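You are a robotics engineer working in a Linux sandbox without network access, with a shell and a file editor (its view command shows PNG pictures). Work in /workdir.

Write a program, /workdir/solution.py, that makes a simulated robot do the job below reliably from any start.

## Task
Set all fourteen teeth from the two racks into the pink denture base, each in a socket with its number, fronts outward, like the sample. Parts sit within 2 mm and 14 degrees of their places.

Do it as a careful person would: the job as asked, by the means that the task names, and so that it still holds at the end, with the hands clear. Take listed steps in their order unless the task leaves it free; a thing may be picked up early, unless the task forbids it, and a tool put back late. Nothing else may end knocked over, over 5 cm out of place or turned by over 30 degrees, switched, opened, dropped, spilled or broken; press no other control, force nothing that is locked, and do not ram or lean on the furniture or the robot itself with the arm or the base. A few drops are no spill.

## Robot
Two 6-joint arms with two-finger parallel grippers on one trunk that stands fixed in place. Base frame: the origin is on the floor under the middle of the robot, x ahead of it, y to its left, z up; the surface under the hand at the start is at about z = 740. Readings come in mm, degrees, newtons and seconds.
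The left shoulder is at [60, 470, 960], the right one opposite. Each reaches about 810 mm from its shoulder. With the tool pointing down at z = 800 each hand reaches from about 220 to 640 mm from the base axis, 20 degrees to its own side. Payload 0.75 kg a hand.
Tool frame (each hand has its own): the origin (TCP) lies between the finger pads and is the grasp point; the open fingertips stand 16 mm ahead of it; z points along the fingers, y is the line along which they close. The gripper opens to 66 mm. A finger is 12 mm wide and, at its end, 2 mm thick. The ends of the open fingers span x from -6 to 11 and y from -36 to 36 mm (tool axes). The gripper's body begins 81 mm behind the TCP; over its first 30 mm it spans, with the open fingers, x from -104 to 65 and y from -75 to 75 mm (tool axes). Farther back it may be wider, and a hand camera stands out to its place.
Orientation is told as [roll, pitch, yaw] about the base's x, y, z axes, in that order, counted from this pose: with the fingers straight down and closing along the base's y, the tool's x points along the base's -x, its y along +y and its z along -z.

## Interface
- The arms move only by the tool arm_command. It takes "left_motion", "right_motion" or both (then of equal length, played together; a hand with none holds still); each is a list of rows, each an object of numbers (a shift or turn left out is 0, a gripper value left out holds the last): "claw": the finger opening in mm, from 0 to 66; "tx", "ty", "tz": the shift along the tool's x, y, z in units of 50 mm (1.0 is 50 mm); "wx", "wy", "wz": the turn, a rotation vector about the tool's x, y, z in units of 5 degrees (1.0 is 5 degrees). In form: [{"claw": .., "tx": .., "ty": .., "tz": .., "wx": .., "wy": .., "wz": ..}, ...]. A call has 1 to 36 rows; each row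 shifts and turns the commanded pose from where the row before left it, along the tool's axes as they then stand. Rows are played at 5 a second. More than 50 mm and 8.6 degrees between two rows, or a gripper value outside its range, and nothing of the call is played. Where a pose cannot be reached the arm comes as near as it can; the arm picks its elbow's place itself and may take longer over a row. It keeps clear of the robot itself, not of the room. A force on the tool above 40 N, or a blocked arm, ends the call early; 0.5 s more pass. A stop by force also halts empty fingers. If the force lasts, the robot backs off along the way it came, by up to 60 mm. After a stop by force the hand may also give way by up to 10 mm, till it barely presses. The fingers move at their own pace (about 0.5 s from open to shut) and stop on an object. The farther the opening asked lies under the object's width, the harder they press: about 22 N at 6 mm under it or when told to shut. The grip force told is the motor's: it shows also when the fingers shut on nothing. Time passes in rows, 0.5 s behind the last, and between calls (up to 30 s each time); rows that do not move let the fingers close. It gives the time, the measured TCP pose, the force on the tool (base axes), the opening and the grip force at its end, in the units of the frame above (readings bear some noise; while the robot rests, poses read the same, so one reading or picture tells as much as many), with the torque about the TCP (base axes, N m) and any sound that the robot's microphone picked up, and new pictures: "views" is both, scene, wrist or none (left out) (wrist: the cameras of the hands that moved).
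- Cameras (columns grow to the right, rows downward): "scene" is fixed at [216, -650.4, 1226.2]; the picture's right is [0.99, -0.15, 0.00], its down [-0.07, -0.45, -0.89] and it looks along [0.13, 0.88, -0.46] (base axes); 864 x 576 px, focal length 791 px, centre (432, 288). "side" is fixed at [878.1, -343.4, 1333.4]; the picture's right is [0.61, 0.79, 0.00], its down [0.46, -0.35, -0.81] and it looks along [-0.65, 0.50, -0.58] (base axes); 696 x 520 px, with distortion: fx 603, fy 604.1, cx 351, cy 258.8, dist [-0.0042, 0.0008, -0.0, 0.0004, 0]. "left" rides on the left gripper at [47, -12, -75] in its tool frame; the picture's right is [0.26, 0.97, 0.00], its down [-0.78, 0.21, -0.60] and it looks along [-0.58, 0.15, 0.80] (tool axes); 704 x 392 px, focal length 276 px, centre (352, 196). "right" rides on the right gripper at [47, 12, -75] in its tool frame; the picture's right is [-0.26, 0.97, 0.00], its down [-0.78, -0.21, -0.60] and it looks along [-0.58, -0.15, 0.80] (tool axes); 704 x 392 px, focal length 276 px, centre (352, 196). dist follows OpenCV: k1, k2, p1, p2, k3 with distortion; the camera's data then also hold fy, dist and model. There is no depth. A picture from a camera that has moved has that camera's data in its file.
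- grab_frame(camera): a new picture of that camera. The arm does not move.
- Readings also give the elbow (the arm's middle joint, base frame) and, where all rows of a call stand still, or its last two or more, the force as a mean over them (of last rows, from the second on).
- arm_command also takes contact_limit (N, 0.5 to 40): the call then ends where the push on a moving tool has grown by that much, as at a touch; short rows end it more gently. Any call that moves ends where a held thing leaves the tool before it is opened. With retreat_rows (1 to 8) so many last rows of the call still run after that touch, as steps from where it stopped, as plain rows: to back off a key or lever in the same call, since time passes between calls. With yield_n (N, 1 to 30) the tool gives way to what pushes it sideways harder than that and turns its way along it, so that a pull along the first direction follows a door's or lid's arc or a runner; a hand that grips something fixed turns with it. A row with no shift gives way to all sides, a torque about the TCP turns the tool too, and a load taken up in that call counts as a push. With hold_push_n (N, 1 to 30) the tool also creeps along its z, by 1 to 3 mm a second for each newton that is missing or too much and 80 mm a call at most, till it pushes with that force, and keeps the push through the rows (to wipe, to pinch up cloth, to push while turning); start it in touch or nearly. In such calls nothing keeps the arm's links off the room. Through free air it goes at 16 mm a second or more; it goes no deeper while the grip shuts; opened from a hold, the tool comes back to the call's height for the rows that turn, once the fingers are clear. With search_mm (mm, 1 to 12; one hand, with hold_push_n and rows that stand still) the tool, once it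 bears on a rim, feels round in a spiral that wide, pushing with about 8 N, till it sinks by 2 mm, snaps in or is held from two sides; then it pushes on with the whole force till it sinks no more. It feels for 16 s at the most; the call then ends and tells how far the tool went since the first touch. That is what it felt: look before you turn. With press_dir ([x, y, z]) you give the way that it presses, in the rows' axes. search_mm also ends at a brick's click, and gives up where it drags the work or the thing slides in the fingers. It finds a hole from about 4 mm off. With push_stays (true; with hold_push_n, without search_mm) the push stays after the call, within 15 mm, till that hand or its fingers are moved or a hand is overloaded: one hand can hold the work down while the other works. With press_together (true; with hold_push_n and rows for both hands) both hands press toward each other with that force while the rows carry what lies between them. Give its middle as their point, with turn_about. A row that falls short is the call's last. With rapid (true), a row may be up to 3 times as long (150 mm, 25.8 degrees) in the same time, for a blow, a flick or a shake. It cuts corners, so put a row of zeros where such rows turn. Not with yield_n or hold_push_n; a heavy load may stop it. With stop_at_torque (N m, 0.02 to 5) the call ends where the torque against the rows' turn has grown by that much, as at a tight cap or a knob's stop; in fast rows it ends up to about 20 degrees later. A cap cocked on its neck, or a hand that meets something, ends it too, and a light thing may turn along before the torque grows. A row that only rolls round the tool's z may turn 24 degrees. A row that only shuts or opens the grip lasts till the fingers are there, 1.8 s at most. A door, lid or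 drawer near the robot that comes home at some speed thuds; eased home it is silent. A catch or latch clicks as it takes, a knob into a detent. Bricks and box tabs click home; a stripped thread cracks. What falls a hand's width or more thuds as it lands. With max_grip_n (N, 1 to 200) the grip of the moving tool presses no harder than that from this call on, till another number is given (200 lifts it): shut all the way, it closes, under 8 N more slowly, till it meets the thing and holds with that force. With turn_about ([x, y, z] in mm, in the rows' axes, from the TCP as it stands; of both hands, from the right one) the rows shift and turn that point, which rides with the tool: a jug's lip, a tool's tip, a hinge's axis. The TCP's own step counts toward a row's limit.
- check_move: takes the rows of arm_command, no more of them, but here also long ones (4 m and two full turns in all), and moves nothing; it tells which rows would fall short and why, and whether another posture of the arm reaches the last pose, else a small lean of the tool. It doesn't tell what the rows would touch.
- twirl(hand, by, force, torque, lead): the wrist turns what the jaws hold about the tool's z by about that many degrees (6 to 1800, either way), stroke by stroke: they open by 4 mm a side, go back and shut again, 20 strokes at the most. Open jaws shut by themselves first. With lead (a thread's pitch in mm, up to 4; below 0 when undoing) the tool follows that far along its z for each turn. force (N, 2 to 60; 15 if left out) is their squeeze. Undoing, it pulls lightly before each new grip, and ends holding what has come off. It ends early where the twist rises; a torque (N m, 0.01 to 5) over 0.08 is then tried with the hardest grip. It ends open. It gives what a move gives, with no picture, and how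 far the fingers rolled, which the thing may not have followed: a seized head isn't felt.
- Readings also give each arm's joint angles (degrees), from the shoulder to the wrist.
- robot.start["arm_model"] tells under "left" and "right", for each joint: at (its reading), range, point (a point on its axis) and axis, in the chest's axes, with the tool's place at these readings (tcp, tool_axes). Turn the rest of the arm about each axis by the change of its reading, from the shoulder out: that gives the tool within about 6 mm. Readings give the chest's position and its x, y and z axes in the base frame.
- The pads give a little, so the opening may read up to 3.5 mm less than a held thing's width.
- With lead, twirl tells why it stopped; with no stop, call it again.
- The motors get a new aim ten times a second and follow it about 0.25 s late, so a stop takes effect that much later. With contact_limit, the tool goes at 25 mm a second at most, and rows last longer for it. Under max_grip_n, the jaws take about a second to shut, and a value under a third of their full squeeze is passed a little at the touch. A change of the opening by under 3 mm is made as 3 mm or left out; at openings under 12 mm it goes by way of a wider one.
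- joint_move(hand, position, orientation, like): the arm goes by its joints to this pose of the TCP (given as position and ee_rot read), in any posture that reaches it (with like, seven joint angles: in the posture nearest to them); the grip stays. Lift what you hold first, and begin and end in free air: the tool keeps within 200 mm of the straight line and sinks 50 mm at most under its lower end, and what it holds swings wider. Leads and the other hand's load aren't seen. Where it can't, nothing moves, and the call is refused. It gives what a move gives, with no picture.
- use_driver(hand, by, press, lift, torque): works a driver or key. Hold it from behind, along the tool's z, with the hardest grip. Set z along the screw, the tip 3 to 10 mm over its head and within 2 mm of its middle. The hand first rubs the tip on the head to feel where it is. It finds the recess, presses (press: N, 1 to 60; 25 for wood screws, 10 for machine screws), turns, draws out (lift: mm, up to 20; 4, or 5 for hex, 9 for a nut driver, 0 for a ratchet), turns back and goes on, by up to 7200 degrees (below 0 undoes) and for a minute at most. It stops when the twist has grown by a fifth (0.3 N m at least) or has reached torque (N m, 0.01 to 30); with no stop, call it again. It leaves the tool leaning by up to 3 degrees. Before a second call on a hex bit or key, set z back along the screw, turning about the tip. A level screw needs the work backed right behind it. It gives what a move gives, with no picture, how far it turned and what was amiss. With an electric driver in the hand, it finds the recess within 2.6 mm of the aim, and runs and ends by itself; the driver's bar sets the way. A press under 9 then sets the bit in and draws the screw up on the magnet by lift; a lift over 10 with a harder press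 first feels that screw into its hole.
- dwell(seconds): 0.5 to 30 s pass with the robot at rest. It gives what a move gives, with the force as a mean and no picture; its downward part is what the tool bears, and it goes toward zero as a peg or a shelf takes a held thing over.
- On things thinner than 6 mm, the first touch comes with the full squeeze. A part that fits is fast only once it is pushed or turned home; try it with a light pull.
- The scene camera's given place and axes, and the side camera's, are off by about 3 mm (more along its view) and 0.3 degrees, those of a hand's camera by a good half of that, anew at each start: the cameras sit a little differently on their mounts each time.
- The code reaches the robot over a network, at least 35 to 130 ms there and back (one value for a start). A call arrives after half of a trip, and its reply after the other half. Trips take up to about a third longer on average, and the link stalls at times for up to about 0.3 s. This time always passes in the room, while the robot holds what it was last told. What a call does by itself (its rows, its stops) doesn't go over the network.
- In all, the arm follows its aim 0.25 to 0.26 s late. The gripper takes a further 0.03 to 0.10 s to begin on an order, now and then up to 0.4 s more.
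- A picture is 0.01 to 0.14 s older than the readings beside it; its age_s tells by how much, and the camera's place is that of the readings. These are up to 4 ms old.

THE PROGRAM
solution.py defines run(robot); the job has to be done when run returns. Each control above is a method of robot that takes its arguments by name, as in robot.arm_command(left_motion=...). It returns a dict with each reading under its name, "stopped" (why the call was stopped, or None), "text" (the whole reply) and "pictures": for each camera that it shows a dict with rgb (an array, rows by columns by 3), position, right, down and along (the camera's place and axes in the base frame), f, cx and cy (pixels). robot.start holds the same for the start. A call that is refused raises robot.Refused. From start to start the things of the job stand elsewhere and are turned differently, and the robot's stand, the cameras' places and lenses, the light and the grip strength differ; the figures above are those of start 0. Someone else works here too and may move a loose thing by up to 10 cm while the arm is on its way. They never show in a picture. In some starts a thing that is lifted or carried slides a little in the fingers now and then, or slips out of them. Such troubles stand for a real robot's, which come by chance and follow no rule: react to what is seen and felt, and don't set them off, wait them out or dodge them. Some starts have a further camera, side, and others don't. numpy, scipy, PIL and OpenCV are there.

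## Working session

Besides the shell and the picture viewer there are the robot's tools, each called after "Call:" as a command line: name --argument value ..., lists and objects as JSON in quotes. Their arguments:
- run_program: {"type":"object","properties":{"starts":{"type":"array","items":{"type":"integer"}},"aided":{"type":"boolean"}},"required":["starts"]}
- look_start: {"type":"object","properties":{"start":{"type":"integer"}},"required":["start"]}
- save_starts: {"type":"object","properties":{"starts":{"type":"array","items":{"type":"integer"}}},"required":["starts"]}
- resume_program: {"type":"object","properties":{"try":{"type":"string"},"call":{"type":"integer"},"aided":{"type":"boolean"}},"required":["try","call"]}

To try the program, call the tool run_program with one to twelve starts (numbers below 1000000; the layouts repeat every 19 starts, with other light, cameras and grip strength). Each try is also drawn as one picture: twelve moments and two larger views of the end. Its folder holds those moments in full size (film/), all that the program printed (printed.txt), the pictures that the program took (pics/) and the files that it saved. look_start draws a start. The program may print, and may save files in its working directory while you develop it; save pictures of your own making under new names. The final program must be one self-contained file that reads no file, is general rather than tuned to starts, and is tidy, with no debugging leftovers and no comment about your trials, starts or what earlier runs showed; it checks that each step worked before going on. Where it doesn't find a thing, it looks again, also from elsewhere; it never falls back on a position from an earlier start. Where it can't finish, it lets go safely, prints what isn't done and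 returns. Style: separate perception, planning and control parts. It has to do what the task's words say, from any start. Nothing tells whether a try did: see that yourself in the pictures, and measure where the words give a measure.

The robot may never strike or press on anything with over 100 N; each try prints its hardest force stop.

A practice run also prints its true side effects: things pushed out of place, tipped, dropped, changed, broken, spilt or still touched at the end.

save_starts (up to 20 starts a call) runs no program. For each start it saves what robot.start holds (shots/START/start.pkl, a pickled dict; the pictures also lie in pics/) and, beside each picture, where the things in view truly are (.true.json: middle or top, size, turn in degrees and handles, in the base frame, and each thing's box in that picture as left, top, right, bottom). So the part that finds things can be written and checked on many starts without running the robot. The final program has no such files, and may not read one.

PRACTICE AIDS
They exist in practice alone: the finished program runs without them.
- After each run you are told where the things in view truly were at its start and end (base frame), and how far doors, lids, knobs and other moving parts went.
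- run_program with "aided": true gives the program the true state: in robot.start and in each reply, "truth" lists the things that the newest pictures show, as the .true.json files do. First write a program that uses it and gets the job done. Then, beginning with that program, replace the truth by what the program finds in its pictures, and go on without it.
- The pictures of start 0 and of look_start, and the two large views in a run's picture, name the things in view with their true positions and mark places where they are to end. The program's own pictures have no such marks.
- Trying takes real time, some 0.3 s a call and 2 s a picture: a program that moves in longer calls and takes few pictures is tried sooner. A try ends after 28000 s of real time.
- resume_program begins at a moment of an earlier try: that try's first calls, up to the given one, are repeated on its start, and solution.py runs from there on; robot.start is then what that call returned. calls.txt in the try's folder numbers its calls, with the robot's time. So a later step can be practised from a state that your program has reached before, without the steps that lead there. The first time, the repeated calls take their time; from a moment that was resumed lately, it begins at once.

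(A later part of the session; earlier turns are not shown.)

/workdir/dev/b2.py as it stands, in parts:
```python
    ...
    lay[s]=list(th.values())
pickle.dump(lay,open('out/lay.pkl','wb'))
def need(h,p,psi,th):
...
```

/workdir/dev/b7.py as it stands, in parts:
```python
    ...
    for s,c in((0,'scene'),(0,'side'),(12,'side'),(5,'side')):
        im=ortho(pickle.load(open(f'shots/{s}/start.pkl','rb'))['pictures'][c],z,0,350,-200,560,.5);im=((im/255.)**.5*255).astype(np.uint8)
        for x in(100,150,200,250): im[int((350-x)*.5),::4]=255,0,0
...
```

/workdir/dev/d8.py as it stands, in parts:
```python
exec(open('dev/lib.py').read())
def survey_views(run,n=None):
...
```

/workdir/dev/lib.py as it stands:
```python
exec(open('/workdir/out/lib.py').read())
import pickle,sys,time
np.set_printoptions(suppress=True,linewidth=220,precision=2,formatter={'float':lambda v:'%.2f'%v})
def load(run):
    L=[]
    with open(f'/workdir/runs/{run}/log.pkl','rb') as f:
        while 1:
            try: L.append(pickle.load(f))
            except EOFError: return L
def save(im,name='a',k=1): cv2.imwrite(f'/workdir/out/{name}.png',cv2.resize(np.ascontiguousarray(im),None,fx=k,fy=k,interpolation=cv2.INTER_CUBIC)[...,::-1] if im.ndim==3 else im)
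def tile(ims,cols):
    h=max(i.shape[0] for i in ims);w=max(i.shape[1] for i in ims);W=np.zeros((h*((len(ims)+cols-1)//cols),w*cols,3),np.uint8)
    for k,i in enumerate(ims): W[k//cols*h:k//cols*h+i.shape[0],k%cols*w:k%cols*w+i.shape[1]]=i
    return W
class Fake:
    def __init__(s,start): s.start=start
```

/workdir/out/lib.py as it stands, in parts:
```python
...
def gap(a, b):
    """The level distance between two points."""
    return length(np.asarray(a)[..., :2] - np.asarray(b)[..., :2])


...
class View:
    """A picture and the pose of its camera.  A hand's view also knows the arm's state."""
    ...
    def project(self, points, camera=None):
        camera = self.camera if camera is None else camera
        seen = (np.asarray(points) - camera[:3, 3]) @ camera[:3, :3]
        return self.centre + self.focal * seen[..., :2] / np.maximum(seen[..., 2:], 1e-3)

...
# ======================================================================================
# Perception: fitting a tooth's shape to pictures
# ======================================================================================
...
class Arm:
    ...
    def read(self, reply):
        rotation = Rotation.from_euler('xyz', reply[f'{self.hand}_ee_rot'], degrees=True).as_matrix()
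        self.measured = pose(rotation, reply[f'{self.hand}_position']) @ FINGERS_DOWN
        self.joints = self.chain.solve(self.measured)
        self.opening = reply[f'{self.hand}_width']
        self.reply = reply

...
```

View /workdir/out/a.png

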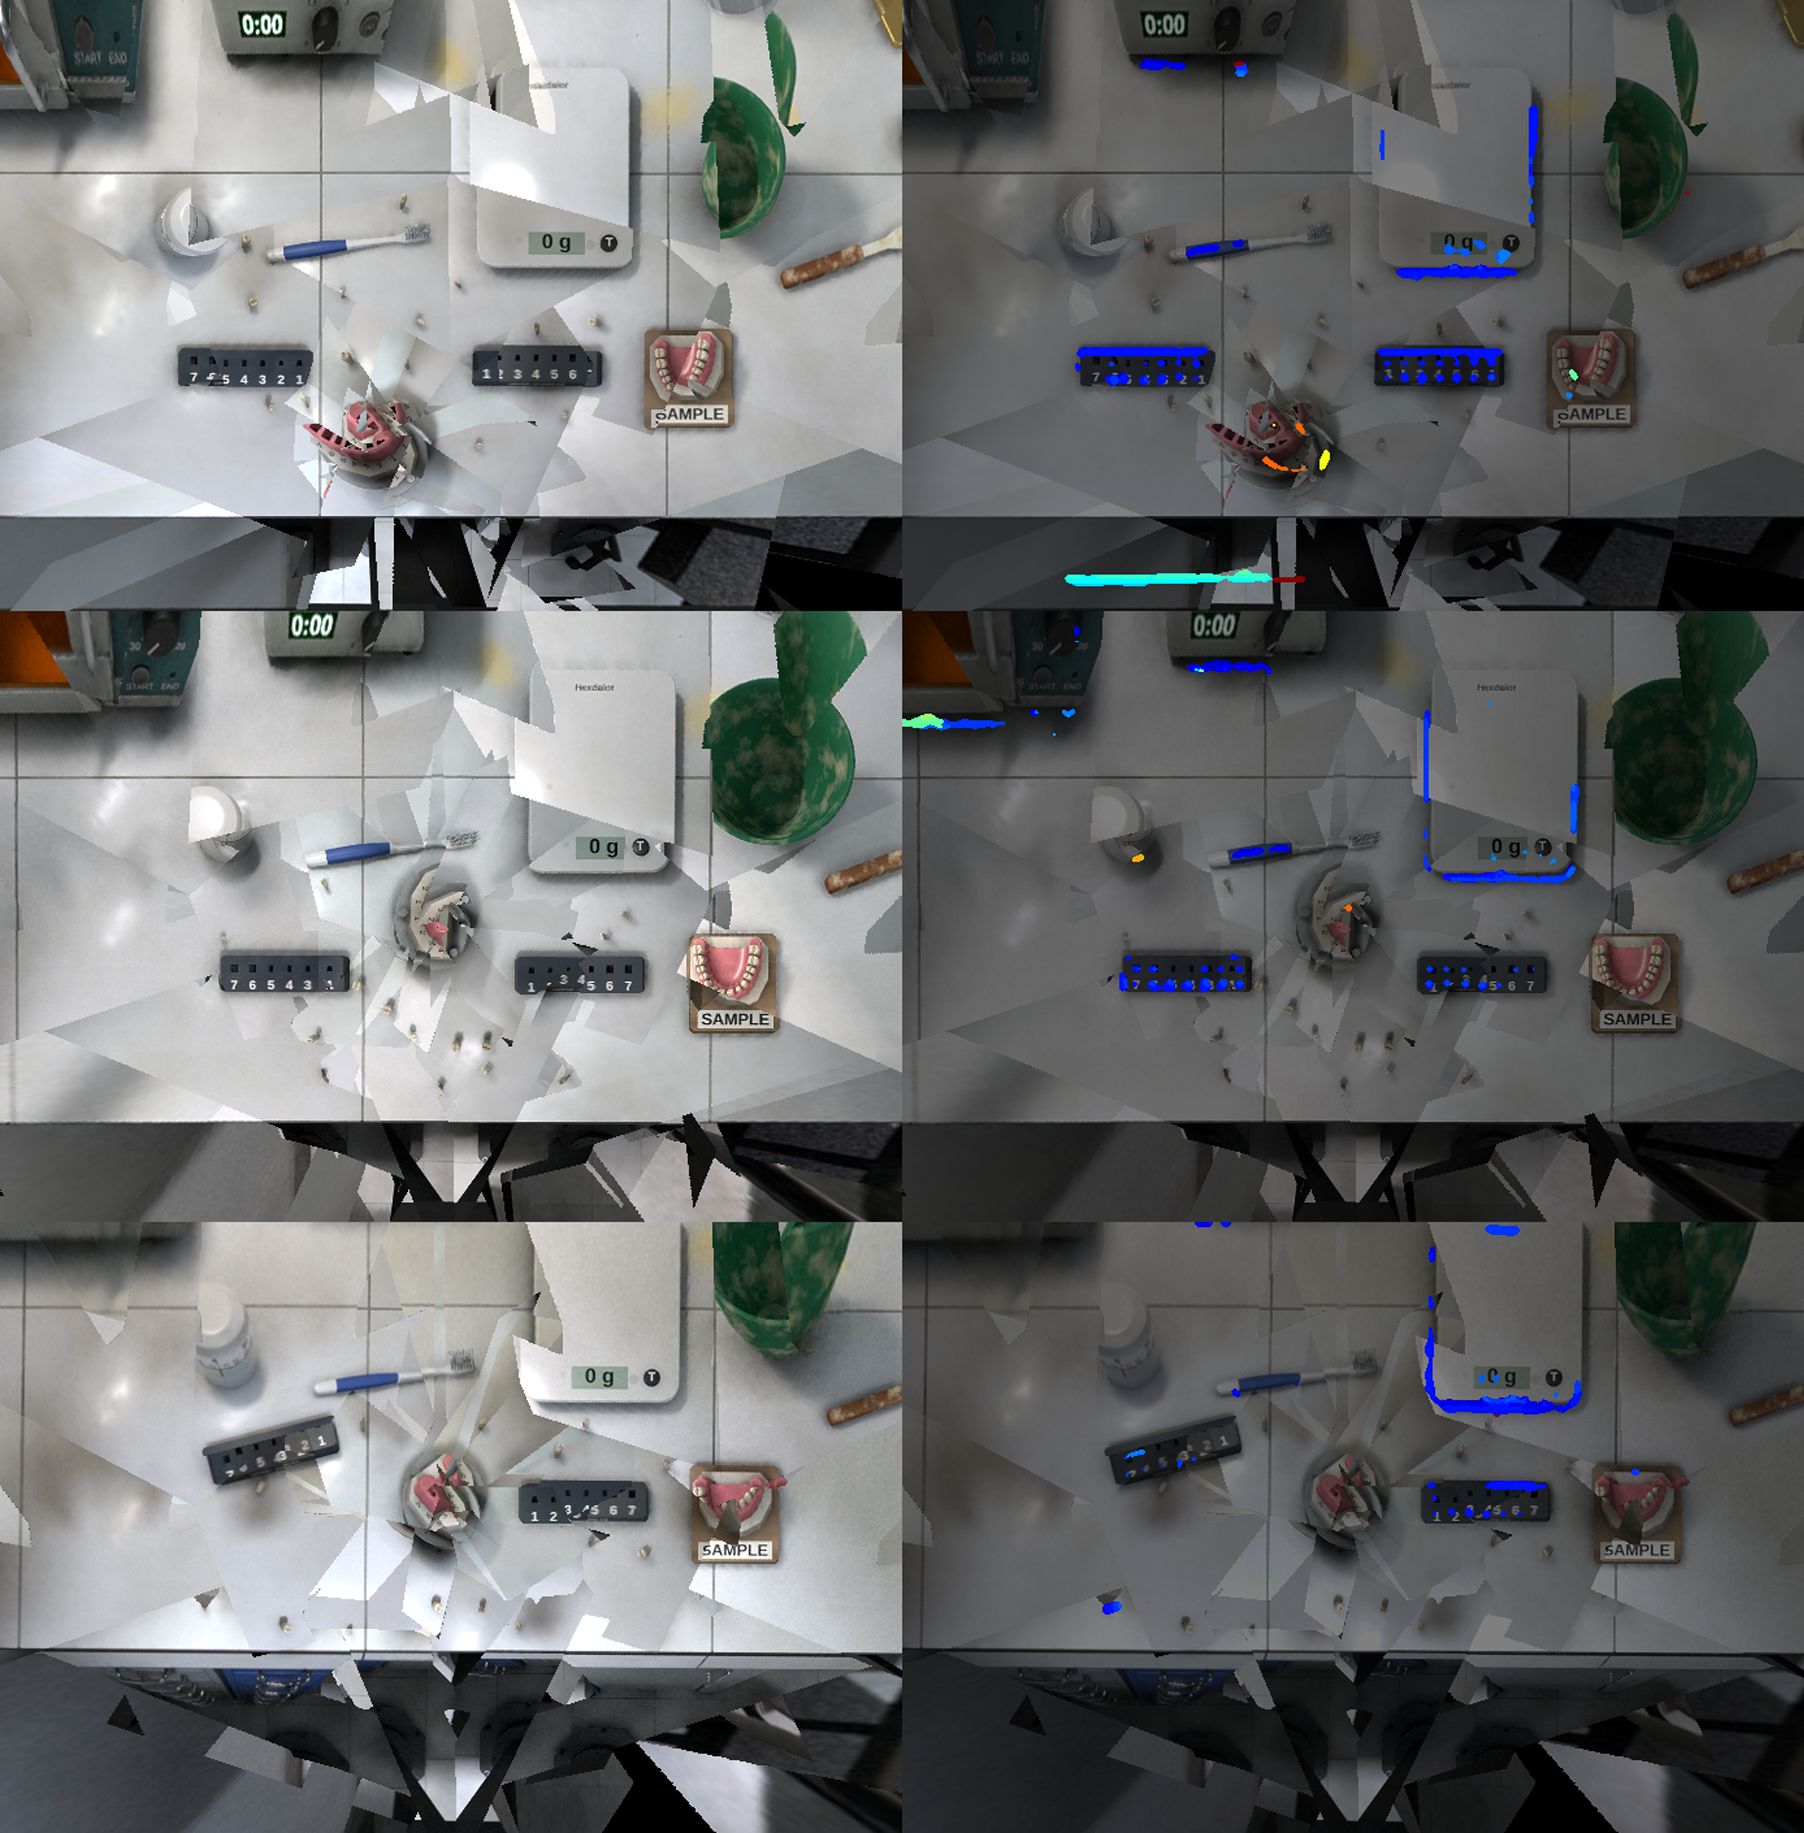

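```bash
cd /workdir; cat > dev/d9.py <<'E'
exec(open('dev/lib.py').read())
LAY=pickle.load(open('out/lay.pkl','rb'));print({t['name'] for l in LAY.values() for t in l});ims=[]
for s in range(19):
    d=pickle.load(open(f'shots/{s}/start.pkl','rb'));v=View(d['pictures']['left']);v2=View(d['pictures']['scene'])
    ys,xs=np.meshgrid(np.arange(450,-400,-2.),np.arange(800,230,-2.));G=np.dstack([xs,ys,0*xs+745]);px=v2.project(G).astype(np.float32)
    im=(cv2.remap(v2.colour,px[...,0],px[...,1],1)*190).clip(0,255).astype(np.uint8)
    for t in LAY[s]:
        if 'size' in t and max(t['size'])<25: cv2.circle(im,(int((450-t['centre'][1])/2),int((800-t['centre'][0])/2)),3,(255,0,0),1)
    cv2.putText(im,str(s),(5,280),0,.8,(255,255,0),2);ims.append(im)
save(tile(ims,4),k=1.12)
E
python3 dev/d9.py
```

```text
{'pink denture base', 'lateral incisor', 'tooth rack', 'dial', 'premolar', 'canine', 'molar', 'sample denture', 'central incisor'}
```

View /workdir/out/a.png

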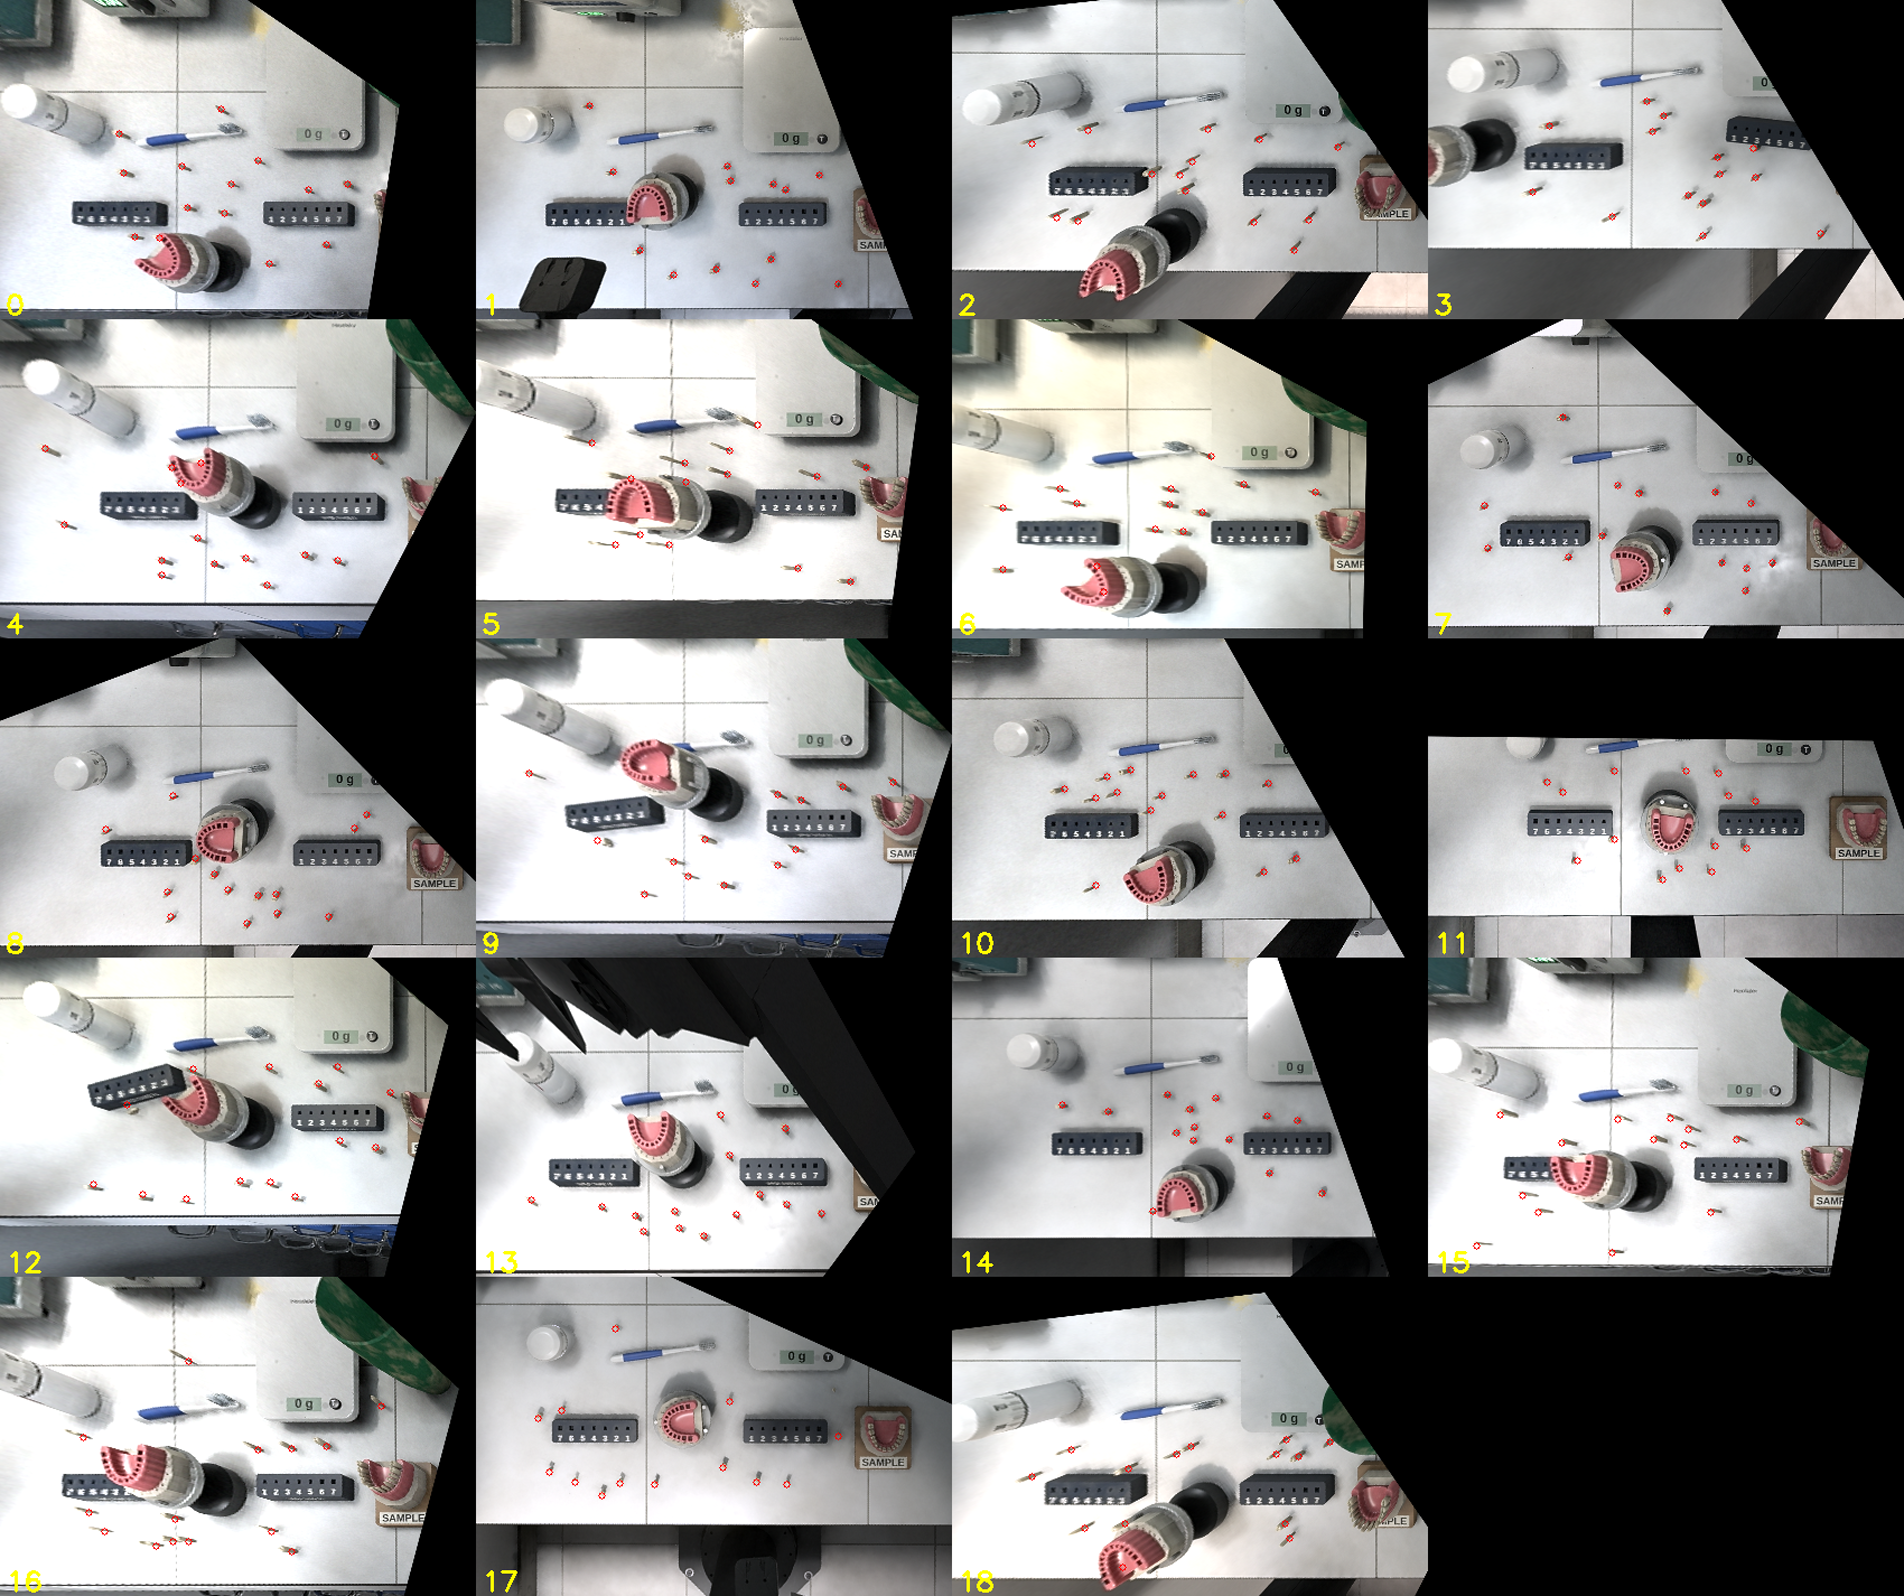

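```bash
cd /workdir; python3 - <<'E'
exec(open('dev/lib.py').read())
LAY=pickle.load(open('out/lay.pkl','rb'))
for s in range(19):
    T=np.array([t['centre'] for t in LAY[s] if 'size' in t and max(t['size'])<25]);d=[t for t in LAY[s] if t['name']=='dial'];b=LAY[s][0]
    print(s,d[0] if d and s<2 else (d[0].get('centre') or d[0].get('top') if d else None),np.sort(gap(T,d[0].get('centre') or d[0].get('top')))[:3] if d else '','base',np.sort(gap(T,b['centre']))[:3])
print([t for t in LAY[0] if not('size' in t and max(t['size'])<25)])
E
```

```text
0 {'name': 'dial', 'centre': [580.0, 310.0, 788.0], 'moves': 'turns', 'axis': [0.0, 0.0, -1.0], 'pivot': [580.0, 310.0, 779.0], 'now': 0.0, 'shut_open': [0.0, 355.0], 'box': [306, 145, 348, 187]} [75.43 118.93 200.38] base [98.27 101.12 108.30]
1 None  base [106.04 110.15 113.74]
2 None  base [90.76 115.74 120.07]
3 None  base [118.83 121.46 259.62]
4 None  base [103.17 109.02 113.81]
5 None  base [80.06 101.41 117.78]
6 None  base [101.14 105.02 118.42]
7 None  base [90.14 104.92 111.83]
8 None  base [102.88 103.23 122.18]
9 None  base [80.50 121.00 136.08]
10 None  base [110.00 114.28 129.97]
11 None  base [86.02 94.20 94.30]
12 None  base [105.12 109.17 121.85]
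13 None  base [89.36 92.54 108.30]
14 None  base [86.31 96.18 100.24]
15 None  base [94.85 121.17 121.51]
16 None  base [88.51 101.71 104.69]
17 None  base [86.03 113.23 129.87]
18 None  base [108.27 114.74 134.16]
[{'name': 'pink denture base', 'centre': [324.0, 70.0, 772.0], 'size': [100.0, 100.0, 64.0], 'yaw': -43.0, 'tilt': 0, 'foot_top_z': [740.0, 804.0]}, {'name': 'dial', 'centre': [580.0, 310.0, 788.0], 'moves': 'turns', 'axis': [0.0, 0.0, -1.0], 'pivot': [580.0, 310.0, 779.0], 'now': 0.0, 'shut_open': [0.0, 355.0], 'box': [306, 145, 348, 187]}]
```

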